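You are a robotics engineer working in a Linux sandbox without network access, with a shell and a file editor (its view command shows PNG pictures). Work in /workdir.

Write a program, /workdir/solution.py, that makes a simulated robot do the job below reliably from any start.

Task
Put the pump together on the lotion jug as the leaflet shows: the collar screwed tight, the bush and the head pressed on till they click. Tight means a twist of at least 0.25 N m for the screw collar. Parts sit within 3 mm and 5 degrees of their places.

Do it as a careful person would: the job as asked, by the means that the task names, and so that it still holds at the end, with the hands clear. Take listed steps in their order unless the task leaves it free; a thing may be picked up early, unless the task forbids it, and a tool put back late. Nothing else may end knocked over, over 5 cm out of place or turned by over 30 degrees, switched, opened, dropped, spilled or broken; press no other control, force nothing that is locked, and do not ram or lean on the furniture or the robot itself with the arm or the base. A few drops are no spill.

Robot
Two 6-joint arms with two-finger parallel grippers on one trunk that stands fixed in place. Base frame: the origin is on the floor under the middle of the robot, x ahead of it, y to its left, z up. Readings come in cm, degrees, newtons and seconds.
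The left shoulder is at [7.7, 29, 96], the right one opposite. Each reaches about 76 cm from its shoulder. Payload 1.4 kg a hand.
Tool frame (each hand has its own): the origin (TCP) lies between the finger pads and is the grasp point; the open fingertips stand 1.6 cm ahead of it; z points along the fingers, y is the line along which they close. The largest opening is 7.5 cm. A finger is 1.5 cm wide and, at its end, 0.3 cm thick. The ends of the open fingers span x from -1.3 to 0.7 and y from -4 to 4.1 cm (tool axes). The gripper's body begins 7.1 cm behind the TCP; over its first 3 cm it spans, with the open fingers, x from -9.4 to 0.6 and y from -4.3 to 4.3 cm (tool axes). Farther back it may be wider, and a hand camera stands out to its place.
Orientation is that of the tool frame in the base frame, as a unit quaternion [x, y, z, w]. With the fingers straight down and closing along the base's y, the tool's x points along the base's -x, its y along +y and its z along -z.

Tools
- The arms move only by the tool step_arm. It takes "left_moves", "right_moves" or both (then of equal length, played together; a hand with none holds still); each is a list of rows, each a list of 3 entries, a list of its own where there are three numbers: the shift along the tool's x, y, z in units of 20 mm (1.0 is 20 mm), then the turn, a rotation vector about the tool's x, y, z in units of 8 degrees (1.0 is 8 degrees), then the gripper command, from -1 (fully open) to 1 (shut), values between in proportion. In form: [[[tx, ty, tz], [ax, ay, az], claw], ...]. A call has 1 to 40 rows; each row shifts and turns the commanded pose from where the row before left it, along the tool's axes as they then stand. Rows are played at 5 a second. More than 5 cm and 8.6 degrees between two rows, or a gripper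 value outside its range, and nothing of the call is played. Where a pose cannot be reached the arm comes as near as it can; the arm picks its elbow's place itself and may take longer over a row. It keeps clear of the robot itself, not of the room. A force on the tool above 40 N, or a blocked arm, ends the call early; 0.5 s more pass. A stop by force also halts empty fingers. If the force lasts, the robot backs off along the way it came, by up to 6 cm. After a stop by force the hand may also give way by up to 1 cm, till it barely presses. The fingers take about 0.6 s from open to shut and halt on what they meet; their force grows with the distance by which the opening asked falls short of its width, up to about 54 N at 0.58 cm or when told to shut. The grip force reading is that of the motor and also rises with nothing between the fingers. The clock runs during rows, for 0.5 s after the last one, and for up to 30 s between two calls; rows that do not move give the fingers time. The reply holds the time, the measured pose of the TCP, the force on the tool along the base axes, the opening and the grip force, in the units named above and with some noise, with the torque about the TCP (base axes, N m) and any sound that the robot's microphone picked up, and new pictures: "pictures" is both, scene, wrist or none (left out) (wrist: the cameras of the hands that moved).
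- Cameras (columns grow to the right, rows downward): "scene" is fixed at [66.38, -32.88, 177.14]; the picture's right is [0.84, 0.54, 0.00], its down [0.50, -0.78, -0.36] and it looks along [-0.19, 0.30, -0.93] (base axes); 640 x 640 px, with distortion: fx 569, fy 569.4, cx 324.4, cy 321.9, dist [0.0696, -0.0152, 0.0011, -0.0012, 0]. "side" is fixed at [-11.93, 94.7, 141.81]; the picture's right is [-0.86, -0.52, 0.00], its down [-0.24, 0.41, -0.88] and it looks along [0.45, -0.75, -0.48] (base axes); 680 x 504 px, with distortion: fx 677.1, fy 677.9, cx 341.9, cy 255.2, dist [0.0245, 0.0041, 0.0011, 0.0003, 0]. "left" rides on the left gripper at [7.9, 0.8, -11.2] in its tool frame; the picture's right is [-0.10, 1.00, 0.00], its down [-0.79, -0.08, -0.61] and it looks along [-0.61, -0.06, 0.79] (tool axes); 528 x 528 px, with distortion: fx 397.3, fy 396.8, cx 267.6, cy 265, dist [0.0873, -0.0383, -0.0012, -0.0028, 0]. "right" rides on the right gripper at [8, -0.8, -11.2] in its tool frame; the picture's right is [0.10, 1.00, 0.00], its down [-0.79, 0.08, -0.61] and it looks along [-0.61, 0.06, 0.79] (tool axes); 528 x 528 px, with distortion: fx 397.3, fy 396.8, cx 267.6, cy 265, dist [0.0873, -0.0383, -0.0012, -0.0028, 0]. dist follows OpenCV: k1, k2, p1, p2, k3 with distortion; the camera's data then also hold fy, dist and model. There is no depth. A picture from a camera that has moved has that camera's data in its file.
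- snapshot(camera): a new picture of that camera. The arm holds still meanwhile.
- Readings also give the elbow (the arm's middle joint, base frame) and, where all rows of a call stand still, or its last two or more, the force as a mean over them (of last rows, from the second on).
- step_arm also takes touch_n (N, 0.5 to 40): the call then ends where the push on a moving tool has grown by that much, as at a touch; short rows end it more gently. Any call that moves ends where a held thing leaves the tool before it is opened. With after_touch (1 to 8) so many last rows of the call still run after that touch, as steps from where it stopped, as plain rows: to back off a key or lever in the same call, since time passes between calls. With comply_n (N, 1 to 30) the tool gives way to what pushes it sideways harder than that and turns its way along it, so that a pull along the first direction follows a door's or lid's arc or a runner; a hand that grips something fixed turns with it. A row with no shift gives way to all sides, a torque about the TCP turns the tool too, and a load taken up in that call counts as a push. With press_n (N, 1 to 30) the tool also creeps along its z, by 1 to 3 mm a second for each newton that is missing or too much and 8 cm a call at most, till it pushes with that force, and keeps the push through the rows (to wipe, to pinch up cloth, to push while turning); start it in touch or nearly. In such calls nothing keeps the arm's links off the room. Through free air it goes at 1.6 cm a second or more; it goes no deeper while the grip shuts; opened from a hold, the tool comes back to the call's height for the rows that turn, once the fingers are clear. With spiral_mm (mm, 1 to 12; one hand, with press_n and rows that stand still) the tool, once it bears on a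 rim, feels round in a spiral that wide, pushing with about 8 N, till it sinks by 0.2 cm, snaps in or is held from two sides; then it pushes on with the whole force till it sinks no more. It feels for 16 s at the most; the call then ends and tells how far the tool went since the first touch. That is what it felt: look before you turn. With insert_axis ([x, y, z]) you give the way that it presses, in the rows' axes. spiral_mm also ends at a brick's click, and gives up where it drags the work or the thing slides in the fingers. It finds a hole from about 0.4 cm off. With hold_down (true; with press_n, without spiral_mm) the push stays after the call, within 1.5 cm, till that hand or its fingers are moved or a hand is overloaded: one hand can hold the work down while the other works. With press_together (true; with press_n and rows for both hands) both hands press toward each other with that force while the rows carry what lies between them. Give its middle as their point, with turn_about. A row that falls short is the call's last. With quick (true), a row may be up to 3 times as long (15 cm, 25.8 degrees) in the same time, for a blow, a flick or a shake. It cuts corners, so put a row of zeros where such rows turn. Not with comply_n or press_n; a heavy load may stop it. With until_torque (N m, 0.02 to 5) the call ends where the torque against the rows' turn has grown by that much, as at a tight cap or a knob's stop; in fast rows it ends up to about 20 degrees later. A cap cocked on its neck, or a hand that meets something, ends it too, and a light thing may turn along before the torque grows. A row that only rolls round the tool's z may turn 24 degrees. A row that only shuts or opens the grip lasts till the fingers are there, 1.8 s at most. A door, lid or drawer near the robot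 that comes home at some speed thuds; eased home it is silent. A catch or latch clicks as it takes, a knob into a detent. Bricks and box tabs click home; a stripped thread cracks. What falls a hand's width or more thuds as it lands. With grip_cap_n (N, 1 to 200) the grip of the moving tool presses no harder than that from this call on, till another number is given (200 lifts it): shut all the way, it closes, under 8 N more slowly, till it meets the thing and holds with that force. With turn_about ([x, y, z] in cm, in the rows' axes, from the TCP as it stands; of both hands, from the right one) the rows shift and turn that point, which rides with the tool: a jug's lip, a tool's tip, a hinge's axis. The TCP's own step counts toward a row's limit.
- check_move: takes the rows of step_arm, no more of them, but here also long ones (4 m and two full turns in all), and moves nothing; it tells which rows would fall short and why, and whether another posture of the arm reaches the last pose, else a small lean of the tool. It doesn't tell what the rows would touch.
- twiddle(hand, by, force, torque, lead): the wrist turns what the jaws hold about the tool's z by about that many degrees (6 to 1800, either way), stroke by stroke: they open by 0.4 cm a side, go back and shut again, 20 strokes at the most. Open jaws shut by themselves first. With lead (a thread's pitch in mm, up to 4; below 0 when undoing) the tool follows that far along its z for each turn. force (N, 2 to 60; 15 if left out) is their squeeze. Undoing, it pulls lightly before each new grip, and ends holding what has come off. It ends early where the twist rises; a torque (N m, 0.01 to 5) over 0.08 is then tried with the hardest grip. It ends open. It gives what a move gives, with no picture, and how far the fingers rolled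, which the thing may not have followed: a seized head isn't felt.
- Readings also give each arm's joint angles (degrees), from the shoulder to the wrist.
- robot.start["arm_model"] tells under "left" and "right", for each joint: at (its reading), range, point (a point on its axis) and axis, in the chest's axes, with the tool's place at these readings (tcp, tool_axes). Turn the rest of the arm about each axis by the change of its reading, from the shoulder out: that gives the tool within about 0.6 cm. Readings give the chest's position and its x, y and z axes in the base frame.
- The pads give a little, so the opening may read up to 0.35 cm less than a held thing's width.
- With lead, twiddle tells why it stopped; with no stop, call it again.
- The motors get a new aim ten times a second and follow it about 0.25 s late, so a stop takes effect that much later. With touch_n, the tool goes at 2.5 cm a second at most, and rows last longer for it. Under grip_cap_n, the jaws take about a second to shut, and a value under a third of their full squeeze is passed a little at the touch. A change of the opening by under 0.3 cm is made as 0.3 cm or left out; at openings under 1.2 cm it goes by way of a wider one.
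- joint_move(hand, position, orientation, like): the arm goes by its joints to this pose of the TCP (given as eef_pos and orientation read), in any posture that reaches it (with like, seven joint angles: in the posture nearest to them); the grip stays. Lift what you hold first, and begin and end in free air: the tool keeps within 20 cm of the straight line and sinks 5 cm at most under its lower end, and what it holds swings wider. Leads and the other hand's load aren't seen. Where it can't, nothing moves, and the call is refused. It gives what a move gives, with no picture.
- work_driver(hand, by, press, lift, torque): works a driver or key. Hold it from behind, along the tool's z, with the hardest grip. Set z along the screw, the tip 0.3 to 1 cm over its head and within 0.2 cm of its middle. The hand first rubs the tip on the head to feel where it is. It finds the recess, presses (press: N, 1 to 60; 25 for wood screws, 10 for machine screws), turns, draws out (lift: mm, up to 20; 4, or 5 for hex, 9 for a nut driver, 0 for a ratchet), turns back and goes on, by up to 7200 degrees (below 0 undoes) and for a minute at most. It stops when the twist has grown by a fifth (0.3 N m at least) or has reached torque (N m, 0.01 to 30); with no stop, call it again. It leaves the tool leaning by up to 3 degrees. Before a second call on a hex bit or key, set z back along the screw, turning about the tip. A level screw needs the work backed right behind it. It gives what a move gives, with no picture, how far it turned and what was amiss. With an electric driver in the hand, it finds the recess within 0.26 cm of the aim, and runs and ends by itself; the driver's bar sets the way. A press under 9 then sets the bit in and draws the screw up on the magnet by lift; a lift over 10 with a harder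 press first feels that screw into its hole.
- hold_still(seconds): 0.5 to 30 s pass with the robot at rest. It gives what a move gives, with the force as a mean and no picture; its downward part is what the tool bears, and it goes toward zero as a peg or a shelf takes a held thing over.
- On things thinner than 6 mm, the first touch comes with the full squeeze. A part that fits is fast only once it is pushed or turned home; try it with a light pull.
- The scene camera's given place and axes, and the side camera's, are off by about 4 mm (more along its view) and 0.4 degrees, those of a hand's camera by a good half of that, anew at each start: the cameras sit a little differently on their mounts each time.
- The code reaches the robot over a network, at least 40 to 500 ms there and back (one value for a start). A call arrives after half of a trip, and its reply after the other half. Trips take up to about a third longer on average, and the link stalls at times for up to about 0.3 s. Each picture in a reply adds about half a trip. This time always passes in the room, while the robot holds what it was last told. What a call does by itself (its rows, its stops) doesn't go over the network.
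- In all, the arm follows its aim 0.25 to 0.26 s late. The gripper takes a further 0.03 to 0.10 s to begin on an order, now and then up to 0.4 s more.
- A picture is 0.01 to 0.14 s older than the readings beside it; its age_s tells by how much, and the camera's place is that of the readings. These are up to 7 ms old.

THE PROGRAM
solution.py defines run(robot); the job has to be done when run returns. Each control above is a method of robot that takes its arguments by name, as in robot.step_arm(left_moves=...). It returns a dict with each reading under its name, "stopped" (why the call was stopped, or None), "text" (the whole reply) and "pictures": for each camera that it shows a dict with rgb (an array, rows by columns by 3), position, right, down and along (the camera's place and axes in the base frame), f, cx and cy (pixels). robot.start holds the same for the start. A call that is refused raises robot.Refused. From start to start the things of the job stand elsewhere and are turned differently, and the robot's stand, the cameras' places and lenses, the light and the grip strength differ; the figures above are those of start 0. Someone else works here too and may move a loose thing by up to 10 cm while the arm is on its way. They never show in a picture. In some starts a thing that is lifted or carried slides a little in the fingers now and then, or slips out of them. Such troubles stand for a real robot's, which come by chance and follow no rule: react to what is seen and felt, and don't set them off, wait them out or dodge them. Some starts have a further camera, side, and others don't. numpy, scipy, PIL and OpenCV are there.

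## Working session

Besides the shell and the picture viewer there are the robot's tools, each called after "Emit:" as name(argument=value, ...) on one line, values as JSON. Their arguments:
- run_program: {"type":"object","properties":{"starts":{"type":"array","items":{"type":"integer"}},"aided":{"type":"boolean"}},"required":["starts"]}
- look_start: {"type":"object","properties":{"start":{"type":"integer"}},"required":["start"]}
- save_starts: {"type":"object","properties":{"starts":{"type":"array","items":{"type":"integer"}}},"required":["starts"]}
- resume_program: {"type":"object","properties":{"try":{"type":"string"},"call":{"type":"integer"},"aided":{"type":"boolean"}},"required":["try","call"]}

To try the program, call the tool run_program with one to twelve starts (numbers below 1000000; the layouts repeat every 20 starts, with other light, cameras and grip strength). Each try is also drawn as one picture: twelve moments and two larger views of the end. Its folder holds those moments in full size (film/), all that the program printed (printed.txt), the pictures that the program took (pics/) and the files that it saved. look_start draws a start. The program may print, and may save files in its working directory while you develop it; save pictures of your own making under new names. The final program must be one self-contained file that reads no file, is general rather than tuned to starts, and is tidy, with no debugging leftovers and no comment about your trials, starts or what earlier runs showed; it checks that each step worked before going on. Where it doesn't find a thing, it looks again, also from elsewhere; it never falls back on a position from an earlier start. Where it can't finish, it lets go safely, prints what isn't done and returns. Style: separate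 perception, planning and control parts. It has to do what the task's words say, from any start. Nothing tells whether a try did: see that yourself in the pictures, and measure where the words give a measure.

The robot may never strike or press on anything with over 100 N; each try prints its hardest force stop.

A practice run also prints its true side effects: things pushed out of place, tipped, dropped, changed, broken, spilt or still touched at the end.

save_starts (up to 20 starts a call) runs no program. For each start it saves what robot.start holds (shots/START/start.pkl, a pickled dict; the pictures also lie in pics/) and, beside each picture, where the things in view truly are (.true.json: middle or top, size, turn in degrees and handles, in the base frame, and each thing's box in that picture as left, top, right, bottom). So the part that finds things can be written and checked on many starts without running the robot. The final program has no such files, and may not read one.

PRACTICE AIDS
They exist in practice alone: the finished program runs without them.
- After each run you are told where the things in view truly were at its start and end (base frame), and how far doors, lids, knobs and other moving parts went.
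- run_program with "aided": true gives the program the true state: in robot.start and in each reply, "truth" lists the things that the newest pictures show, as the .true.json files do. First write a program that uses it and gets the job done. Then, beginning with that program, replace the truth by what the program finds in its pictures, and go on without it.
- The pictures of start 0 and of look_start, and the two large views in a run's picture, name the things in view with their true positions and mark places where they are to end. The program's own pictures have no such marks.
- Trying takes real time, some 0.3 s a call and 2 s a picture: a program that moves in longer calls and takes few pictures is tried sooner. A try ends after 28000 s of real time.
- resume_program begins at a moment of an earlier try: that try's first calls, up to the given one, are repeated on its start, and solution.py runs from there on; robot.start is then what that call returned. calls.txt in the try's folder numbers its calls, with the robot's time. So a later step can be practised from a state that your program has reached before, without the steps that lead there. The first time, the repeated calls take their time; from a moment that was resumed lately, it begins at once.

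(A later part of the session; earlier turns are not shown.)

```bash
cd /workdir; cat src/_head.py src/b_parts.py src/g_finder.py src/s_looking.py
```

```text
"""Puts the pump together on the lotion jug, in the order that the leaflet shows.

Geometry    models of the parts, the furniture and the arms
Perception  fits those models to pictures; one filter holds all poses, and the errors of arms and cameras
Planning    chooses grasps, places to regrasp, viewpoints and routes
Control     turns joint paths into rows, and works the grippers
The job     takes each part to its seat, checks it there, and takes a failed step up afresh
"""

from contextlib import suppress
from dataclasses import dataclass
from functools import cache, cached_property
from itertools import product

import cv2
import numpy as np
from scipy.spatial import ConvexHull
from scipy.spatial.transform import Rotation
# ======================================================================================
# Geometry: the pump's parts, the things around them, and the hand
# ======================================================================================

TABLE = 74.0
BOARD_THICKNESS = 0.8
NECK_HEIGHT = 12.6


def tube(inner, outer, height, x=0.0, y=0.0):
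    return Lathe([(inner, 0), (outer, 0), (outer, height), (inner, height)], frame([x, y, 0]))


def rounded_square(half, corner, z):
    t = np.linspace(0, np.pi / 2, 7)
    arc = half - corner + corner * np.column_stack([np.cos(t), np.sin(t)])
    return [(sx * x, sy * y, z) for x, y in arc for sx in (1, -1) for sy in (1, -1)]


def board(*fixtures):
    return Shape([box((-12.75, 12.75), (-12.75, 12.75), (-BOARD_THICKNESS, 0)), *fixtures], 0.2, 1.0)


BOARDS = ("left board", "right board")
RAILS = (-7.0, -7.0, 0.8)       # the spot on the left board where two rails hold the gasket up for the fingers
FURNITURE = {
    "holder": Shape([box((-7.48, 7.48), (-7.48, 7.48), (0, 3))], 0.2, 1.0),
    "left board": board(tube(0.53, 1.05, 3.4, 6, -6), tube(1.4, 1.88, 0.47, 6, 5), tube(0, 0.79, 1.1, -4, 8),
                        tube(0.39, 0.7, 0.6, -8, 1), box((-9.2, -4.8), (-8.56, -8.04), (0, 0.8)),
                        box((-9.2, -4.8), (-5.96, -5.44), (0, 0.8))),
    "right board": board(tube(0, 0.84, 1.1, 7, -5.5), tube(0.32, 0.64, 0.6, -8, -0.5)),
    "leaflet": Shape([Hull([(x, y, z) for x, z in ((-9.65, 0), (9.65, 0), (3.8, 26.5)) for y in (-21, 21)])], 0.4, 3.0),
    "jug": Shape([Lathe([(1.73, -2.5), (2.13, -2.5), (2.13, -2.29), (2.6, -2.29), (2.6, -1.93), (2.13, -1.93),
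                         (2.13, 0), (1.73, 0)]),
                  Hull(rounded_square(5.18, 2.25, -11.5) + rounded_square(5.18, 2.25, -4.0)
                       + rounded_square(5.06, 2.25, -3.1) + rounded_square(2.8, 2.7, -2.4))], 0.12, 0.6),
}


# Ranges of tint: the logarithms of red over green, of blue over green, and of brightness.
PAINTS = {
    "red": ((0.3, 1.3), (-0.28, 0.05), (-1.6, 0.3)),
    "orange": ((0.2, 1.0), (-1.5, -0.3), (-1.8, 0.4)),
    "blue": ((-0.9, -0.08), (0.22, 1.1), (-1.5, 0.2)),
    "teal": ((-1.3, -0.3), (-0.16, 0.12), (-2.0, 0.2)),
    "white": ((-0.03, 0.08), (-0.09, 0.04), (-0.5, 1.0)),
    "grey": ((-0.035, 0.06), (-0.06, 0.04), (-1.1, 0.25)),
    "steel": ((-0.045, 0.1), (-0.12, 0.03), (-1.2, 0.8)),
    "black": ((-0.05, 0.08), (-0.07, 0.05), (-3.0, -0.65)),
}
TABLE_COLOUR, BOARD_COLOUR = np.array([0.86, 1.0, 0.91]), np.array([0.61, 0.68, 0.73])
UPRIGHT, UPSIDE_DOWN, LYING = (0, 0, -1), (0, 0, 1), (1, 0, 0)
FLIP = spin(np.pi, (1, 0, 0))


@dataclass(frozen=True)
class Part:
    """A part in its own frame: z is up once it is fitted, and x is its front, if it has one."""
    shape: Shape
    paint: str
    rests: tuple                # the directions that can point down while it lies loose
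    onto: str                   # the thing that centres it
    seat: float                 # height of its origin above the jug's rim, once fitted
    meets: float                # height above its seat at which it meets what is fitted already
    let_go: tuple               # heights above its seat at which the fingers may let go, the best first
    grips: tuple                # (height, width) where the pads may take it, the best first
    safe: float = None          # height above its seat from which it can only slide home, where it has to be lowered
    form: str = "round"         # "round", "ball", or "keyed" where its front has to face the label
    reversible: bool = False    # either end may be up
    squeeze: float = 30.0       # N
    waits: float = 0.0          # height above its seat at which it rests until it is pressed or screwed home
    wall: float = 0.0           # where it is to be taken by its wall: how far that is from its axis
    play: float = 0.09          # how far off the axis it may come down
    aim: float = -0.03          # how far outward it is aimed: an arm that meets something gives way outward
    pressed_at: float = None    # where it is to be pressed home: the opening between the fingertips that press
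    flange: tuple = ()          # (height, radius down to which the fingertips may reach, thickness)
    sunk: bool = False          # it is out of sight once fitted
    sway: float = 180.0         # how far round from its front or back the fingers are safe to come, in degrees


PARTS = {
    "gasket": Part(
        Shape([Lathe([(1.69, -0.15), (2.2, -0.15), (2.2, 0.15), (1.69, 0.15)])], 0.08, 0.2),
        paint="red", rests=(UPRIGHT,), reversible=True,
        onto="jug", seat=0.15, meets=0.0, let_go=(0.4, 0.55, 0.7), play=0.13,
        grips=((0.0, 0.6),), squeeze=12.0, wall=1.9),
    "barrel": Part(
        Shape([Lathe([(0, -6.05), (0.39, -6.05), (0.5, -5.94), (0.5, -2.12), (1.6, -1.14), (1.6, 4.75), (2.2, 4.75),
                      (2.2, 5.05), (1.6, 5.05), (1.6, 6.05), (1.45, 6.05), (1.35, 5.95), (1.35, -0.9), (0, -2.0)])]),
        paint="white", rests=((1, 0, -0.1), UPRIGHT, UPSIDE_DOWN),
        onto="jug", seat=-4.45, meets=6.05, safe=5.6, let_go=(2.8, 3.4, 4.0, 4.6), play=0.12, aim=-0.13,
        grips=((3.2, 3.2), (2.2, 3.2), (0.5, 3.2), (-4.0, 1.0)), flange=(4.9, 1.77, 0.3)),
    "steel ball": Part(
        Shape([sphere(0.7)], 0.06, 0.15),
        paint="steel", rests=(UPRIGHT,), form="ball",
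        onto="barrel", seat=-5.4, meets=7.0, let_go=(7.9, 8.2), play=0.2, sunk=True,
        grips=((0.0, 1.4),), squeeze=12.0),
    "spring": Part(
        Shape([Coil(1.16, 4.34, 0.16, 9, 0.75)]),
        paint="steel", rests=(UPRIGHT, LYING), reversible=True,
        onto="barrel", seat=-3.2, meets=7.05, safe=6.3, let_go=(4.8, 5.3, 5.8), play=0.11, sunk=True,
        grips=((1.2, 2.5),), squeeze=12.0),
    "piston": Part(
        Shape([Lathe([(0, -3.5), (1.1, -3.5), (1.3, -3.3), (1.3, -2.37), (1.19, -2.25), (0.9, -2.25), (0.9, 3.5),
                      (0.65, 3.5), (0.65, 1.5), (0, 1.5)])]),
        paint="grey", rests=(UPRIGHT, (1, 0, 0.07), UPSIDE_DOWN),
        onto="barrel", seat=2.5, meets=2.6, safe=1.8, let_go=(0.2, 0.7),
        grips=((1.6, 1.8), (0.4, 1.8))),
    "bush": Part(
        Shape([Lathe([(0.95, -0.9), (1.22, -0.9), (1.3, -0.82), (1.3, -0.07), (1.59, -0.07), (1.59, 0.82),
                      (1.51, 0.9), (0.95, 0.9)])], 0.08, 0.2),
        paint="teal", rests=(UPRIGHT, UPSIDE_DOWN, (1, 0, -0.39), LYING),
        onto="piston", seat=1.67, meets=5.3, safe=4.3, let_go=(0.7, 1.2, 2.0), waits=0.17, pressed_at=2.15,
        grips=((0.42, 3.2),)),
    "collar": Part(
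        Shape([Lathe([(2.3, -1.15), (2.7, -1.15), (2.7, 1.03), (2.58, 1.15), (1.65, 1.15), (1.65, 0.9), (2.3, 0.9)])]),
        paint="black", rests=(UPRIGHT, UPSIDE_DOWN, LYING),
        onto="barrel", seat=-0.25, meets=2.0, safe=1.5, let_go=(1.0,), play=0.11, waits=0.95,
        grips=((0.1, 5.4),)),
    "blue ball": Part(
        Shape([sphere(0.6)], 0.06, 0.15),
        paint="blue", rests=(UPRIGHT,), form="ball",
        onto="piston", seat=5.2, meets=0.8, let_go=(1.4, 1.55, 1.7), play=0.13,
        grips=((0.0, 1.2),), squeeze=12.0),
    "clip": Part(
        Shape([Lathe([(0.955, -0.98), (1.28, -0.98), (1.28, 0.98), (0.955, 0.98)], slot=0.8),
               box((-2.37, -1.1), (-0.125, 0.125), (-0.98, 0.98))], 0.08, 0.2),
        paint="orange", rests=(UPRIGHT, (-0.49, 0.87, 0), (-0.49, -0.87, 0), (1, 0, 0)), form="keyed",
        onto="piston", seat=3.55, meets=3.45, safe=2.5, let_go=(0.15, 0.6), aim=0.03,
        grips=((0.2, 2.56),), sway=30.0),
    "head": Part(
        Shape([Lathe([(0.93, -1.4), (1.25, -1.4), (1.25, 0.3), (1.88, 0.3), (1.88, 1.19), (1.2, 1.37), (0, 1.45),
                      (0, 0.1), (0.93, 0.1)]),
               rod(0.42, (1.5, 0, 0.81), (4.56, 0, 0.68)), rod(0.42, (4.46, 0, 0.78), (5.2, 0, -0.29))]),
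        paint="black", rests=(UPRIGHT, (0.07, 0, 1), (0.23, 0.91, -0.35), (0.23, -0.91, -0.35)), form="keyed",
        onto="piston", seat=6.12, meets=1.3, safe=1.1, let_go=(0.0,), waits=0.6, pressed_at=0.0,
        grips=((0.75, 3.76), (-0.65, 2.5))),
}
PISTON_FOOT = (0, 0, -2.9)      # the point about which the piston can lean, until the bush is on
SHAPES = {**FURNITURE, **{name: part.shape for name, part in PARTS.items()}}
PAINTED = {"leaflet": "white", **{name: part.paint for name, part in PARTS.items()}}


def finger(side, length):
    """One finger in the tool's frame, with its pad in the plane y = 0."""
    tip = [*product((0.67, -0.41), (0, 0.27), [length]), (-1.55, 0.01, 0.3)]
    middle = [(0.67, 0.03, -1), (0.57, 0.77, -1), (-2.5, 0.03, -1), (-1.9, 0.6, -1)]
    root = [(0.67, 0.33, -6.1), (0.7, 2.32, -5.1), (0.7, 2.32, -6.1), (-6.8, 0.33, -6.1), (-4.5, 2.2, -6.1)]
    return Shape([Hull(np.array(points) * [1, side, 1]) for points in (tip + middle, middle + root)], 0.1, 0.35)


SIDES = (1, -1)
WIDEST, FINGERTIP = 7.5, 1.6
FINGERS = [finger(side, FINGERTIP - 0.14) for side in SIDES]      # as they show: the very tips are rounded off
PALM = Shape([box((-9.5, 0.75), (-5.6, 5.6), (-10.0, -6.6)), box((-9.5, -3.5), (-5.6, 5.6), (-6.7, -4.8)),
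              rod(3.6, (-4.4, 0, -10), (-4.4, 0, -23))], 1.0, 1.5)
CAMERA_BODY = Shape([box((-1.6, 1.6), (-1.6, 1.6), (-3.4, -0.1))], 1.0, 1.0)
LIMB = Shape([rod(4.2, (0, 0, -2), (0, 0, 28))], 2.0, 3.0)
# ======================================================================================
# Perception 4: finding things whose place is not known
# ======================================================================================

def line_score(relief, pixels, normals, weights, blur):
    """How well outlines (rows of pixels) lie on the picture's lines, from 0 to 1."""
    nearness = relief.near_line(blur)
    spots = np.clip(pixels + 0.5, 0, np.array(nearness.shape[:0:-1]) - 1).astype(np.int32)
    return nearness[direction_bin(normals), spots[..., 1], spots[..., 0]] @ (weights / weights.sum() / 255)


def find_furniture(view, name, height, xs, ys):
    """Searches a range of the table for a thing that stands about square to the robot."""
    back, ranked = inv(view.pose), []
    middle = np.array([np.mean(xs), np.mean(ys), TABLE + height])
    shifts = table_grid(xs, ys, 0.7, height).reshape(-1, 3) - middle
    for yaw in np.arange(-21, 22, 3) * DEG:
        pose = back @ frame(middle) @ spin(yaw)
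        outline = Outline(view.picture, SHAPES[name], pose, most=120)
        if len(outline) > 20:
            pixels = view.picture.project(apply(pose, outline.points) + (shifts @ back[:3, :3].T)[:, None])
            scores = line_score(view.picture.edges, pixels, outline.seen_at(pose)[1], outline.weights, 2)
            ranked += [(-scores[k], *(middle + shifts[k]), yaw) for k in np.argsort(-scores)[:8]]
    found = []
    for _, *place, yaw in distinct(np.array(sorted(ranked)), [0, 1, 1, 0, 12], 1.5, 4):
        guess = back @ frame(place) @ spin(yaw)
        doubt = restated(spread((0.6, 0.6, 0.02), (0.02, 0.02, 2.5)), guess) + spread((0, 0, 0.6), 0)
        fit = view.fit(name, guess, doubt)
        if (fit.support > 0.5 and fit.share_seen > 0.3
                and (name not in PAINTED or view.colour_shares(name, fit.pose)[0] > 0.4)):
            found.append((fit, frame(place) @ spin(yaw)))
    if found:
        fit, pose = max(found, key=lambda each: each[0].support)
        view.belief.put(name, pose, spread((3, 3, 0.01), (0.01, 0.01, 5)))
        view.take_in(name, fit)
    return bool(found)


def find_workplace(view):
    """Finds the jug, then its holder, the leaflet and the boards, unless they still stand where they stood."""
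    scene = view.scene

    def unknown(name):
        return not scene.knows(name) or view.measure(name) is False

    if unknown("jug") and not find_furniture(view, "jug", NECK_HEIGHT, (30, 62), (-22, 22)) and not scene.knows("jug"):
        return False
    x, y = scene.pose("jug")[:2, 3]
    for name, height, xs, ys in (("holder", 0, (-1.5, 1.5), (-1.5, 1.5)), ("leaflet", 0, (27, 45), (-18, 18)),
                                 ("left board", BOARD_THICKNESS, (-14, 16), (16, 44)),
                                 ("right board", BOARD_THICKNESS, (-14, 16), (-44, -16))):
        if unknown(name):
            find_furniture(view, name, height, np.add(xs, x), np.add(ys, y))
    return all(map(scene.knows, FURNITURE))


def likely_spots(view, name):
    """Points just over the table where the picture has a patch of a part's colour, the most promising first."""
    cell, radius = 0.3, min(SHAPES[name].radius, 3.0)
    grid = table_grid((view.scene.front_edge(), 90), (-62, 62), cell, 1.5)
    free = view.sees(grid[::2, ::2], [name])[1].astype(np.uint8)
    free = cv2.erode(free, np.ones((2, 2))).repeat(2, 0).repeat(2, 1)[:grid.shape[0], :grid.shape[1]]
    likeness = view.likeness(name, view.picture.project(apply(inv(view.pose), grid)))
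    score = (cv2.GaussianBlur(likeness * free, (0, 0), 0.55 * radius / cell)
             - 1.3 * cv2.GaussianBlur(likeness, (0, 0), 1.8 * radius / cell))
    peaks = (score > 0.03) & (score == cv2.dilate(score, np.ones((7, 7))))
    return list(distinct(grid[peaks][np.argsort(-score[peaks])], 1, radius + 0.5, 6 if radius < 1.5 else 3))


def resting_poses(name):
    """The ways in which a part can lie on a level surface, with its middle over the origin."""
    part = PARTS[name]
    for down in part.rests:
        pose = frame(R=rot_between(down, -UP)) @ frame(-part.shape.centre)
        pose[2, 3] -= apply(pose, part.shape.corners)[:, 2].min()
        alike = part.form == "ball" or part.form == "round" and down in (UPRIGHT, UPSIDE_DOWN)
        for yaw in np.linspace(0, 2 * np.pi, 1 if alike else 12 + int(3 * part.shape.radius), endpoint=False):
            yield spin(yaw) @ pose


def guesses_at(view, name, spot):
    """Resting poses near a spot, each with how well it suits the picture's colours and lines."""
    shape, picture, back, eye = SHAPES[name], view.picture, inv(view.pose), view.pose[:3, 3]
    reach, floor = 0.5 * shape.radius + 0.2, float(view.scene.support(spot))
    shifts = np.array([(x, y, 0) for x, y in product(np.linspace(-reach, reach, 11), repeat=2)])
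    moves = (shifts @ back[:3, :3].T)[:, None]
    blur = 2 if reach / 5 * picture.focal[0] / size(spot - eye) < 3 else 4
    for rest in resting_poses(name):
        middle = eye + (spot - eye) * (floor + apply(rest, shape.centre)[2] - eye[2]) / (spot[2] - eye[2])
        pose = frame([*middle[:2], floor]) @ rest
        regions = [points[::len(points) // 50 + 1] for points in silhouette(shape, back @ pose)]
        if not all(map(len, regions)):
            continue
        inside, around = (view.likeness(name, picture.project(points + moves)).mean(1) for points in regions)
        if (inside - around).max() > 0.15 and len(outline := Outline(picture, shape, back @ pose, most=70)) > 10:
            pixels = picture.project(apply(back @ pose, outline.points) + moves)
            lines = line_score(view.relief(name), pixels, outline.seen_at(back @ pose)[1], outline.weights, blur)
            score = lines + inside - around
            yield score.max(), frame(shifts[score.argmax()]) @ pose


def ways_to_lie(view, name, pose):
    """A guessed pose moved along the line of sight onto what is under it, level or propped up, with its doubts."""
    points, sight = apply(pose, SHAPES[name].skin[:, 0]), view.pose[:3, 3] - pose[:3, 3]
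    floors = np.unique(view.scene.support(points, fixtures=True))

    def resting_at(floor):
        return frame(sight / sight[2] * (floor - points[:, 2].min())) @ pose

    for floor in floors[:3]:
        yield resting_at(floor), level_doubts(name, pose, 0.4, 8), 0.06
    if not view.scene.lies_level(name, pose) or PARTS[name].form == "keyed" and tilt(pose) > 0.01:
        yield resting_at(floors[0] + 0.3), doubts(name, 0.4, 8, rolled=True), 0.0


def as_before(scene, name, pose):
    """The clip looks the same upside down. Where it has fallen over, it is taken to have turned as little as can be."""
    before = scene.last_pose(name)
    turned = name == "clip" and before is not None and tilt(pose) > 45 * DEG and pose[:3, 2] @ before[:3, 2] < 0
    return pose @ FLIP if turned else pose


def sightings(view, name):
    """The fits of a loose part that a picture bears out, each with its worth, its guess and that guess's doubts."""
    spots = [spot for spot in likely_spots(view, name) if size(spot - view.pose[:3, 3]) < FARTHEST]
    guesses = sorted((guess for spot in spots for guess in guesses_at(view, name, spot)), key=lambda guess: -guess[0])
    for pose, slack, bonus in [way for score, pose in guesses[:6] if score > 0.8 * guesses[0][0]
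                               for way in ways_to_lie(view, name, as_before(view.scene, name, pose))]:
        guess = inv(view.pose) @ pose
        covariance = restated(slack + doubts(name, 0.15, 0.7), guess)
        fit = view.fit(name, guess, covariance)
        if fit.support < 0.35:
            continue
        fit = view.fit(name, fit.pose, covariance / 4)
        inside, around = view.colour_shares(name, fit.pose)
        strain = gap(guess, fit.pose) @ np.linalg.pinv(covariance) @ gap(guess, fit.pose)
        points = apply(view.pose @ fit.pose, SHAPES[name].skin[:, 0])
        sunk = np.mean(view.scene.support(points, fixtures=True) > points[:, 2] + 0.3)
        if (fit.support > (0.45 if shiny(name) else 0.62) and inside > max(0.3, (3.5 if shiny(name) else 1.8) * around)
                and strain < 18 and fit.count > 14 and fit.share_seen > 0.7 and fit.share_framed > 0.85):
            yield fit.support + 0.7 * (inside - around) - 0.004 * strain - sunk + bonus, fit, pose, slack


def find_part(view, name, beat=0.0):
    """Searches a picture for a loose part, and enters it in the scene if a fit beats the support given."""
    better = [sighting for sighting in sightings(view, name) if sighting[1].support > beat]
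    _, fit, pose, slack = max(better, key=lambda sighting: sighting[0], default=[None] * 4)
    if fit is not None:
        view.belief.put(name, pose, slack + level_doubts(name, pose, 2.0, 30))
        view.take_in(name, fit)
        view.measure(name)
    return fit is not None


def shows_at(view, name, point):
    """Whether a small part's colour shows in a level opening of its own size."""
    disc = SHAPES[name].skin[:, 0] * [0.8, 0.8, 0]
    pixels, seen = view.sees(point + disc + 0.05 * UP, [name])
    log("  shows", name, seen.mean(), view.likeness(name, pixels).mean())  #dev
    return seen.mean() > 0.5 and view.likeness(name, pixels[seen]).mean() > 0.12


def find_on_jug(views, name, poses):
    """Enters a part as resting on the jug, at the one of the poses that the pictures best bear out, if any."""
    belief, slack = views[0].belief, doubts(name, (0.15, 0.15, 0.25), (3, 3, 8), rolled=True)

    def worth(view, pose):
        guess = inv(view.pose) @ pose
        fit = view.fit(name, guess, restated(slack, guess))
        return min(fit.count / 80, 1) * (fit.support - 0.4 if view.bears_out(name, fit) else -0.15)

    scores = [sum(worth(view, pose) for view in views) for pose in poses]
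    if max(scores) > 0.04:
        belief.put(name, inv(belief.pose("jug")) @ poses[np.argmax(scores)], slack, "jug")
        for view in views:
            view.measure(name)
    return max(scores) > 0.04
# ======================================================================================
# The job 1: looking
# ======================================================================================

def observe(cell, hand):
    """Brings the scene up to date from a hand's camera. Gives the view, and what it found to be there or gone."""
    scene, view = cell.scene, cell.look(hand)
    if hand not in scene.registered and not view.register():
        raise Setback(f"the {hand} camera does not make out the workplace")
    scene.registered.add(hand)
    seen = view.study(scene.things())
    furniture = [seen[name] for name in FURNITURE]
    if False in furniture:
        jug = scene.pose("jug")
        find_workplace(cell.look("scene"))
        if size(gap(jug, scene.pose("jug"))[:3]) > 1.0:
            raise Setback("the jug has been moved")
        if furniture.count(False) > max(1, furniture.count(True)):
            scene.belief.distrust(hand)
            scene.registered.remove(hand)
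            raise Setback(f"the {hand} camera has lost its bearings")
    for name, there in seen.items():
        if there is False and scene.is_loose(name) and find_part(view, name):
            seen[name] = True
    return view, seen


def look_at(cell, hand, point, distance, lean=10, swing=0):
    """Takes a hand's camera to where it sees the point, and enters the missing parts that it shows."""
    cell.park(other(hand))
    goal = plan_view(cell.scene, hand, point, distance, lean, swing)
    if goal is None:
        return None
    cell.arms[hand].travel(goal)
    view = observe(cell, hand)[0]
    for name in PARTS:
        if not cell.scene.knows(name):
            find_part(view, name)
    return view


def overviews(cell):
    """Views of the whole table: from the fixed cameras with the arms here or there, then from the hands."""
    for spot in PARKS:
        for hand in HANDS:
            cell.park(hand, spot)
        for source in cell.scene.fixed_cameras:
            yield cell.look(source)
    for hand, side in zip(HANDS, SIDES):
        cell.arms[hand].go_to(frame([34, 16 * side, 112]) @ pointing(-20 * side * DEG, 0))
        yield cell.look(hand)
        cell.park(hand)


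def survey(cell):
    """Finds the furniture, ties both hands' cameras to it, and looks over the boards."""
    scene = cell.scene
    for hand in HANDS:
        for spot in PARKS:
            cell.park(hand, spot)
            if cell.look(hand).calibrate():
                break
    if not any(find_workplace(view) for view in overviews(cell)):
        raise Setback("the jug, its holder, the leaflet and the boards were not all found")
    for hand, name in zip(HANDS, BOARDS):
        jug, middle = apply(scene.pose("jug"), [0, 0, -2]), scene.pose(name)[:3, 3]
        for point, distance, lean in ((jug, 26, 15), (middle + [8, 0, 0], 30, 10), (middle - [7, 0, 0], 30, 0)):
            with suppress(Setback):
                look_at(cell, hand, point, distance, lean)
    for name in PARTS:
        if not scene.knows(name):
            search_table(cell, name)


def places_to_search(cell, name):
    """Where a part was last seen, where the fixed cameras show its colour, and then all the table."""
    scene = cell.scene
    if name in scene.lost:
        yield np.r_[scene.lost[name][:2, 3], TABLE + 1]
    for hand in HANDS:
        cell.park(hand)
    for source in scene.fixed_cameras:
        yield from likely_spots(cell.look(source), name)[:4]
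    grid = table_grid((scene.front_edge() + 8, 82), (-56, 57), 16, 1.0).reshape(-1, 3)
    yield from sorted(grid, key=lambda point: (point[1] < 0, point[0], point[1]))


def nearer_hand(scene, point):
    return HANDS[int(point[1] < scene.pose("jug")[1, 3] * 0.5)]


def search_table(cell, name, swing=0):
    for point in places_to_search(cell, name):
        with suppress(Setback):
            look_at(cell, nearer_hand(cell.scene, point), point, 27, swing=swing)
        if cell.scene.knows(name):
            return True
    return False


def search(cell, name):
    """Finds a part whose place is not known: on the jug if it was last seen there, else on the table."""
    scene, neck, off_axis = cell.scene, cell.scene.pose("jug")[:3, 3], cell.scene.off_axis(name)
    for hand in HANDS if off_axis < 3 else ():
        view = look_at(cell, hand, neck + 2 * UP, 18, 20)
        if view and see_on_jug(scene, [view], name, clear_height(scene, name)):
            return
    for swing in (0, 50, -50):
        if search_table(cell, name, swing):
            return
        if PARTS[name].sunk and off_axis < 1.2:
            return enter_seated(scene, name)
    raise Impasse(f"the {name} is nowhere to be seen")


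def see_on_jug(scene, views, name, highest, yaws=range(0, 360, 20)):
    """Looks for a part on the jug's axis, up to a height over its seat. One that has sunk out of sight is not found."""
    part, seat = PARTS[name], seat_pose(scene, name)
    if part.form == "ball":
        if not part.sunk and any(shows_at(view, name, mouth(scene, name)) for view in views):
            enter_seated(scene, name)
        return scene.knows(name)
    seats = [seat @ spin(yaw * DEG) for yaw in yaws] if part.form == "keyed" else [seat]
    heights = {0.0, *np.arange(part.waits, highest + 0.5, 0.5)}
    if find_on_jug(views, name, [lifted(pose, height) for pose in seats for height in heights]) and part.sunk:
        if apply(scene.pose(name), part.shape.corners)[:, 2].max() < mouth(scene, name)[2] + 1.0:
            enter_seated(scene, name)
    return scene.knows(name)


def enter_seated(scene, name):
    scene.belief.put(name, inv(scene.pose("jug")) @ seat_pose(scene, name), doubts(name, 0.1, 2, rolled=True), "jug")


def take_stations(cell, hand, tools, point, opening=None):
    """Brings a hand to the first of the poses, and the other to where it sees the point, clear of all of them."""
    scene, arm = cell.scene, cell.arms[hand]
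    cell.park(other(hand))
    arm.go_to(tools[0], opening)
    busy = np.vstack([bulk(scene, hand, q, arm.opening + 1) for q in arm.model.solve(np.array(tools))[0]])
    goal = plan_view(scene, other(hand), point, 17, other_bulk=busy)
    if goal is not None:
        cell.arms[other(hand)].travel(goal)
```

```bash
cd /workdir; cat src/m_planner.py | head -420
```

```text
# ======================================================================================
# Planning: clearance, routes, grasps and viewpoints
# ======================================================================================

BITES = ((-0.2, 0.0), (-0.1, 0.45), (0.0, 0.85), (0.15, 1.15))       # x and z of the spot on the pads
BALL_BITES, WALL_BITES = BITES + ((0.35, 1.3), (0.5, 1.41)), BITES + ((0.27, 1.28), (0.4, 1.35))
STEEPEST_CANT = 0.85            # sine of the angle by which one finger may be above the other
APPROACH = 5.0                  # how far back along the fingers a reach begins
CRUISE = 9.5                    # height over the table at which the hands travel, above any loose part
DEAREST, DETOUR = 9.0, 1.5      # the highest cost of a transfer, and the cost of laying a part down between two
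DROPS = (0.0, 0.3, 0.6, 1.0)    # heights from which a part may be let go where the fingers stand out under it
LEVERS = np.array([55, 55, 45, 25, 20, 12])     # how far the hand may be from each joint


def thinned(points, spacing):
    return points[np.unique(np.round(points / spacing), axis=0, return_index=True)[1]]


def finger_points(shape):
    points = np.vstack([shape.corners, shape.edges[shape.creased, 0], shape.skin[:, 0]])
    near_tip = points[:, 2] > -1.5
    inner_face = shape.skin[(np.abs(shape.skin[:, 0, 1]) < 0.25) & (shape.skin[:, 0, 2] <= -1.5), 0]
    return np.vstack([shape.corners, thinned(points[near_tip], 0.45), thinned(points[~near_tip], 1.2),
                      thinned(inner_face, 0.7)])


FINGER_POINTS = [finger_points(finger(side, FINGERTIP)) for side in SIDES]
PALM_POINTS = thinned(np.vstack([PALM.edges[:, 0], PALM.skin[:, 0]]), 2.0)
CAMERA_POINTS = np.vstack([CAMERA_BODY.corners, CAMERA_BODY.edges[:, 0]])
PAD_CORNERS = np.array([(0.67, 0, FINGERTIP), (-0.41, 0, FINGERTIP), (-1.55, 0, 0.3), (-6.8, 0, -6.1)])
BODY_CORNERS = np.array([(x, y * side, z) for x, y, z in ((9.6, 0.8, -11.2), (-9.5, 5.6, -4.8)) for side in SIDES])


def pad_points(opening):
    return np.vstack([points + [0, side * opening / 2, 0] for points, side in zip(FINGER_POINTS, SIDES)])


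def bulk(scene, hand, q, opening):
    """Balls, as rows of x, y, z and radius, that cover an arm as the robot does in keeping its arms apart."""
    tool, joints, _ = scene.arms[hand].chain.links(q)
    limbs = [(*point, 6.0) for a, b in zip(joints[1:3], joints[2:4]) for point in np.linspace(a, b, 5)[1:]]
    half = opening / 2
    balls = np.array([(-0.3, half, 0, 1.6), (-2, half + 0.5, -3.2, 2.8), (-4.4, 2, -8, 5.8)])
    balls = np.vstack([balls, balls * [1, -1, 1, 1], (-4.4, 0, -14, 5), (*scene.mounts[hand][:3, 3], 3.5)])
    balls[:, :3] = apply(tool, balls[:, :3])
    return np.vstack([limbs, (*joints[4], 6.5), balls])


class Room:
    """What one hand has to keep clear of: the things, and the other arm as it is or as it is going to be."""

    def __init__(self, scene, hand, without=(), other_bulk=None):
        self.scene, self.hand, self.other_bulk = scene, hand, other_bulk
        if other_bulk is None:
            self.other_bulk = bulk(scene, other(hand), scene.arms[other(hand)].q, scene.openings[other(hand)])
        self.solids = [(solid, inv(pose), apply(pose, solid.centre))
                       for shape, pose in scene.solids([*without, scene.held_by(hand)]) for solid in shape.solids]
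        self.body = np.vstack([PALM_POINTS, apply(scene.mounts[hand], CAMERA_POINTS)])

    def arm_gap(self, q):
        mine, others = bulk(self.scene, self.hand, q, self.scene.openings[self.hand]), self.other_bulk
        return float((np.linalg.norm(mine[:, None, :3] - others[:, :3], axis=2) - mine[:, 3:] - others[:, 3]).min())

    def distance(self, points, enough=3.0):
        nearest = min(enough, points[:, 2].min() - TABLE)
        low, high = points.min(0), points.max(0)
        for solid, back, centre in self.solids:
            if np.linalg.norm(centre - np.clip(centre, low, high)) < solid.radius + nearest:
                near = points[np.sum((points - centre) ** 2, 1) < (solid.radius + max(nearest, 0)) ** 2]
                if len(near):
                    nearest = min(nearest, solid.distance(apply(back, near)).min())
        return float(nearest)

    def clearance(self, tools, opening, load=np.zeros((0, 3)), enough=3.0):
        """The least gap around the hand, and what it carries, at these poses of the tool."""
        front = np.vstack([pad_points(opening), load])
        for tool in np.reshape(tools, (-1, 4, 4)):
            enough = self.distance(apply(tool, front), enough)
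            enough = self.distance(apply(tool, self.body), enough + 0.3) - 0.3
        return enough


def plan_route(scene, hand, goal):
    """Joint waypoints to the goal: straight if that is free, else with the arm lifted between."""
    arm, room, held = scene.arms[hand], Room(scene, hand), scene.held_by(hand)
    load = apply(scene.belief.poses[held], thinned(SHAPES[held].skin[:, 0], 0.9)) if held else np.zeros((0, 3))

    @cache
    def waypoint(end, lift):
        q = (arm.q, goal)[end] + np.array([0, -1, 0, 0.7, 0, 0]) * lift * DEG
        return np.clip(q, arm.chain.limits[0] + 2 * DEG, arm.chain.limits[1] - 2 * DEG) if lift else q

    @cache
    def free(a, b):
        """The least gap on a straight way, which is looked at the more closely the tighter it gets."""
        start, end, share, least = waypoint(*a), waypoint(*b), 0.0, np.inf
        length = np.abs(end - start) @ LEVERS + 1e-6
        while True:
            q = start + min(share, 1) * (end - start)
            tool = arm.pose_at(q)
            height = apply(tool, np.vstack([load, FINGERTIP * UP]))[:, 2].min() - TABLE
            clearance = min(room.clearance(tool, scene.openings[hand], load), room.arm_gap(q))
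            least = min(least, clearance, 2.0 + 0.25 * (height - CRUISE) if a[0] != b[0] else np.inf)
            if share >= 1:
                return least
            share += 1.5 * max(clearance, 0.8) / length

    ends = [free((end, 0), (end, 0)) for end in (0, 1)]
    best = (-np.inf, None)
    for first, last in sorted(product((0, 5, 11, 19, 30), repeat=2), key=lambda lifts: sum(lifts) + max(lifts)):
        stops = [(0, 0), (0, first), (1, last), (1, 0)]
        wanted = [0.7 * ends[0], min(2.0, 0.7 * ends[0] + first, 0.7 * ends[1] + last), 0.7 * ends[1]]
        spare = min(free(a, b) - min(want, want / 0.7) for a, b, want in zip(stops, stops[1:], wanted))
        if spare > best[0]:
            best = (spare, [waypoint(*stop) for stop in dict.fromkeys(stops)][1:])
        if spare > -0.02:
            break
    return best[1]


@dataclass
class Hold:
    """A way to hold a part: the tool in the part's frame, short of the part's own symmetry."""
    tool: np.ndarray
    width: float
    cost: float
    makeshift: bool = False


@cache
def holds(name):
    part, found = PARTS[name], []
    if part.form == "ball":
        return [Hold(frame([-x, 0, -z]), part.grips[0][1], 0.1 * z + 4 * max(x - 0.15, 0)) for x, z in BALL_BITES]
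    arounds = range(-180, 180, 15) if part.form == "keyed" else [0]
    bites, slack = (WALL_BITES, 0.55) if part.wall else (BITES, 0.3)
    options = product(enumerate(part.grips), arounds, range(-150, 151, 10), bites, {part.wall, -part.wall})
    for (rank, (height, width)), around, lean, (x, z), y in options:
        tool = frame([0, 0, height]) @ pointing(around * DEG, lean * DEG) @ frame([-x, y, -z])
        risk = max(min(abs(around), 180 - abs(around)) - part.sway, 0) / 15
        if (risk <= 1 and part.shape.distance(apply(tool, pad_points(width + slack))).min() > 0.06
                and PALM.distance(apply(inv(tool), part.shape.corners)).min() > 0.3):
            cost = 0.4 * rank + 0.4 * z + 3.5 * max(x - 0.15, 0) + 0.3 * abs(np.sin(around * DEG)) + 1.2 * risk
            found.append(Hold(tool, width, cost))
    for side, around in product(SIDES, range(10)) if part.flange else ():
        height, radius, thickness = part.flange
        tool = spin(around * DEG) @ frame([0, 0, height]) @ spin(side * np.pi / 2, (1, 0, 0))
        found.append(Hold(backed(tool, FINGERTIP + radius), thickness, 1.8))
    return found


def makeshift_holds(name, pose):
    """Holds round the middle of a part from all sides. The wider a hold, the more the part has to turn in settling."""
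    shape, found = SHAPES[name], []
    for azimuth, lean, (x, z) in product(range(0, 360, 15), range(-50, 61, 10), BITES):
        tool = frame(shape.centre, pose[:3, :3].T) @ pointing(azimuth * DEG, lean * DEG) @ frame([-x, 0, -z])
        across = apply(inv(tool), shape.corners)[:, 1]
        if (width := np.ptp(across)) < WIDEST - 1.5:
            found.append((tool @ frame([0, across.min() + width / 2, 0]), width, z))
    narrowest = min(width for _, width, _ in found)
    return [Hold(tool, width, 1.0 + z + 3 * min(width - narrowest, 1.5), makeshift=True) for tool, width, z in found]


@cache
def symmetries(name):
    """The changes of a part's frame that leave it the same."""
    part, azimuths = PARTS[name], np.arange(0, 360, 10) * DEG
    if part.form == "ball":
        return np.array([spin(azimuth) @ spin(cant * DEG, (1, 0, 0)) @ pointing(0, lean * DEG)
                         for azimuth, cant, lean in product(azimuths, (0, 18, -18, 30, -30), range(0, 61, 10))])
    same = [spin(azimuth) for azimuth in azimuths] if part.form == "round" else [np.eye(4)]
    return np.array(same + [FLIP @ T for T in same if part.reversible])


def like(name, pose, reference):
    """Of the poses that leave a part the same, the one nearest to the reference."""
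    part = PARTS[name]
    if part.form == "ball":
        return frame(pose[:3, 3], reference[:3, :3])
    if part.reversible and pose[:3, 2] @ reference[:3, 2] < 0:
        pose = pose @ FLIP
    if part.form == "round":
        return frame(pose[:3, 3], rot_between(reference[:3, 2], pose[:3, 2]) @ reference[:3, :3])
    return pose


def difference(name, pose, reference):
    """How far a part is from a reference pose, in cm and in degrees."""
    step = gap(like(name, pose, reference), reference)
    return size(step[:3]), size(step[3:]) / DEG


def lifted(tools, height):
    return frame([0, 0, height]) @ tools


def backed(tools, distance):
    return tools @ frame([0, 0, -distance])


def lowest(name, pose):
    return apply(pose, SHAPES[name].corners)[:, 2].min()


def posture_cost(arm, tools, others):
    """How awkward the tool's poses are for the arm, given the other poses that go with each."""
    q, room = arm.solve(tools)
    for poses in others:
        room = np.minimum(room, arm.solve(poses)[1])
    cost = sum(weight * np.maximum(1 - room / (ample * DEG), 0) ** 2 for weight, ample in ((1.4, 14), (0.8, 30)))
    cost += 0.15 * q[..., 5] ** 2 + 0.5 * (q[..., 4] - np.pi / 2) ** 2 + 8.0 * tools[..., 2, 1] ** 2
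    return np.where((room > 1.5 * DEG) & (np.abs(tools[..., 2, 1]) < STEEPEST_CANT), cost, np.inf)


def mishap_cost(scene, hand, tools):
    """The cost of trying much the same poses as have gone wrong before."""
    cost = np.zeros(len(tools))
    for failed in (tool for each, tool in scene.mishaps if each == hand):
        nearby = np.linalg.norm(tools[:, :3, 3] - failed[:3, 3], axis=1) < 5
        cost += nearby * (0.2 + 0.7 * np.exp(-2 * np.sum((tools - failed)[:, :3, :3] ** 2, (1, 2))))
    return cost


def tightness_cost(clearance, wanted):
    return 1.5 * max(1 - clearance / wanted, 0) ** 2 + 12 * max(0.08 - clearance, 0)


@dataclass
class Stance:
    """Where the tool is as the fingers shut or open, and how wide they are to be when open."""
    tool: np.ndarray
    opening: float
    cost: float
    height: float = 0.0


class Site:
    """A place where a hand is to take or leave a part. Each hold has a rough cost there, until it is rated closely."""

    def __init__(self, scene, hand, name, pose, ways, heights=(0.0,)):
        self.scene, self.hand, self.name, self.pose, self.holds, self.heights = scene, hand, name, pose, ways, heights
        pose = frame(pose[:3, 3]) if PARTS[name].form == "ball" else pose
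        self.tools = (pose @ symmetries(name))[None] @ np.array([hold.tool for hold in ways])[:, None]
        self.rough = np.full(self.tools.shape[:2], np.inf)
        likely = (self.tools[..., 2, 2] < 0.15) & (np.abs(self.tools[..., 2, 1]) < STEEPEST_CANT) & self.off_floor()
        tools = self.tools[likely]
        self.rough[likely] = self.rate_roughly(scene.arms[hand], tools) + mishap_cost(scene, hand, tools)
        self.costs, self.stances = self.rough.min(1), {}

    @cached_property
    def room(self):
        return Room(self.scene, self.hand, [self.name])

    def off_floor(self):
        """Which of the poses keep the hand from digging into what is under the part."""
        rows, widths = self.tools[..., 2, :], np.array([[hold.width] for hold in self.holds])
        depth = [np.min(rows @ np.c_[corners, np.ones(len(corners))].T, -1) for corners in (PAD_CORNERS, BODY_CORNERS)]
        fingers = depth[0] - np.abs(rows[..., 1]) * (widths / 2 + 0.4)
        return np.minimum(fingers + 0.3 - self.scene.support(self.pose[:3, 3]), depth[1] - TABLE) > -self.heights[-1]

    def rate(self, index):
        """Finds the best stance for a hold."""
        best = Stance(None, 0, np.inf)
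        for k in np.argsort(self.rough[index]):
            if self.rough[index, k] >= best.cost:
                break
            stance = self.rate_closely(self.tools[index, k], self.holds[index])
            stance.cost += self.rough[index, k]
            best = min(best, stance, key=lambda each: each.cost)
        self.stances[index], self.costs[index] = best, best.cost


class OnTable(Site):
    def rate_roughly(self, arm, tools):
        return posture_cost(arm, tools, [lifted(tools, 2.5), backed(tools, APPROACH)]) + 1.2 * (1 + tools[:, 2, 2])

    def rate_closely(self, tool, hold):
        stances = []
        for height, (slack, cost) in product(self.heights, ((1.5, 0.0), (0.8, 0.5))):
            pose, opening = lifted(tool, height), min(hold.width + slack, WIDEST)
            clearance = self.room.clearance([pose, backed(pose, 1.5), backed(pose, APPROACH)], opening, enough=0.5)
            clearance = min(clearance, self.room.clearance(pose, hold.width, enough=0.5))
            cost += 3 * height + tightness_cost(clearance, 0.45) + 4 * np.clip(0.22 - clearance, 0, 0.12)
            stances.append(Stance(tool, opening, cost, height))
            if clearance > 0.25:
                break
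        return min(stances, key=lambda stance: stance.cost)


class OnJug(Site):
    def __init__(self, scene, hand, name, ways):
        super().__init__(scene, hand, name, seat_pose(scene, name), ways, PARTS[name].let_go)

    def rate_roughly(self, arm, tools):
        low = lifted(tools, self.heights[0])
        high = entry_pose(self.scene, self.name, clear_height(self.scene, self.name)) @ inv(self.pose) @ tools
        cost = posture_cost(arm, low, [high, backed(low, APPROACH)])
        crossing = np.maximum(SIDES[HANDS.index(self.hand)] * tools[:, 1, 2], 0)
        seen_end_on = unit(tools[:, :3, :3] @ self.scene.mounts[self.hand][:3, 3])[:, 2] > np.cos(29 * DEG)
        cost += 1.5 * (np.arccos(-tools[:, 2, 2]) - 20 * DEG) ** 2 + 12 * crossing ** 2
        return cost + (4.0 if shiny(self.name) else 1.5) * seen_end_on

    def rate_closely(self, tool, hold):
        stances, opening = [], min(hold.width + 1.0, WIDEST)
        for rank, height in enumerate(self.heights):
            pose = lifted(tool, height)
            clearance = min(self.room.clearance(pose, width, enough=0.3) for width in (hold.width, opening))
            stances.append(Stance(tool, opening, 0.25 * rank + tightness_cost(clearance, 0.25), height))
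            if clearance > 0.2:
                break
        return min(stances, key=lambda stance: stance.cost)


class InHand:
    """Stands in for the site of a part that is held already."""

    def __init__(self, scene, hand, name):
        pose = scene.belief.poses[name]
        tool = frame(-pose[:3, 3]) if PARTS[name].form == "ball" else inv(pose)
        self.holds = [Hold(tool, scene.openings[hand] + 0.1, 0.0)]
        self.costs, self.stances = np.zeros(1), {0: Stance(None, 0, 0.0)}


@dataclass
class Transfer:
    """A hand's way with a part from one site to the next. The cost is that of all the way to the jug."""
    hand: str = None
    hold: Hold = None
    take: Stance = None
    leave: Stance = None
    target: Site = None
    cost: float = np.inf


def likely_chain(legs):
    """The cost of the chain of transfers that seems cheapest, and for each leg its hand, hold, start and end."""
    onward = [(0.0, [])] * max(len(ends) for _, ends in legs[-1].values())
    for leg in reversed(legs):
        options = []
        for hand, (starts, ends) in leg.items():
            leaving = np.array([end.costs + cost for end, (cost, _) in zip(ends, onward)])
            holding = [hold.cost for hold in starts[0].holds]
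            costs = np.array([start.costs for start in starts]) + leaving.min(0) + holding
            ways = costs.argmin(1)
            options.append([(costs[k, way], [(hand, way, starts[k], ends[end]), *onward[end][1]])
                            for k, (way, end) in enumerate(zip(ways, leaving[:, ways].argmin(0)))])
        onward = [min(each, key=lambda option: option[0]) for each in zip(*options)]
    return onward[0]


def plan_chain(legs, detour, limit):
    """The first transfer of the cheapest chain, if that costs less than the limit.

    Each leg gives, for each hand that may do it, the sites where it may start and those where it may end.
    """
    while True:
        cost, chain = likely_chain(legs)
        cost += detour * (len(legs) - 1)
        if cost >= limit:
            return Transfer()
        unrated = [(site, way) for _, way, *sites in chain for site in sites if way not in site.stances]
        if not unrated:
            hand, way, start, end = chain[0]
            return Transfer(hand, start.holds[way], start.stances[way], end.stances[way], end, cost)
        for site, way in unrated:
            site.rate(way)


def cheapest(options):
    return min(options, key=lambda option: option.cost)


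def top_of(scene, name):
    return apply(scene.pose(name), [0, 0, SHAPES[name].corners[:, 2].max()])


def mouth(scene, name):
    """The middle of the top of the thing that centres a part."""
    return top_of(scene, PARTS[name].onto)


def seat_pose(scene, name):
    """Where a part is to end: upright over the neck, its front toward the label."""
    pose = scene.pose("jug") @ frame([0, 0, PARTS[name].seat]) @ spin(np.pi)
    pose[:2, 3] = mouth(scene, name)[:2]
    return pose


def entry_pose(scene, name, height):
    """Where a part is to be on its way down: over its seat, and in line with the stem if that has come to lean."""
    pose, middle, onto = lifted(seat_pose(scene, name), height), mouth(scene, name), scene.pose(PARTS[name].onto)
    return frame(middle, rot_between(UP, onto[:3, 2])) @ frame(-middle) @ pose if tilt(onto) > 3.5 * DEG else pose


def height_over_seat(scene, name):
    return scene.pose(name)[2, 3] - seat_pose(scene, name)[2, 3]


def miss(scene, name):
    """The level shift that brings a part's axis into the middle of the mouth that it has to pass."""
    pose, middle = like(name, scene.pose(name), np.eye(4)), mouth(scene, name)
    return middle - pose[:3, 3] - pose[:3, 2] * (middle[2] - pose[2, 3]) / pose[2, 2]


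def clear_height(scene, name):
    """How high over its seat a part has to be, to pass over all that is fitted."""
    top = max(apply(scene.pose(each), SHAPES[each].corners)[:, 2].max() for each in scene.assembly() if each != name)
    return max(top - lowest(name, seat_pose(scene, name)) + 1.5, PARTS[name].let_go[-1] + 1.0)


def free_spots(scene, name):
    """For each hand, a level spot with room all round and within easy reach."""
    grid = table_grid((scene.front_edge() + 9, 62), (-46, 46), 1.0).reshape(-1, 3)
    grid[:, 2] = scene.support(grid)
    room = np.full(len(grid), SHAPES[name].radius + 3.5)
    for thing in scene.things([name]):
        local = apply(inv(scene.pose(thing)), grid + [0, 0, 0.3])
        if thing in BOARDS:
            room = np.minimum(room, 2.0 + np.abs(np.abs(local[:, :2]).max(1) - 12.75))
        room = np.min([room] + [solid.distance(local) for solid in SHAPES[thing].solids[thing in BOARDS:]], axis=0)
```

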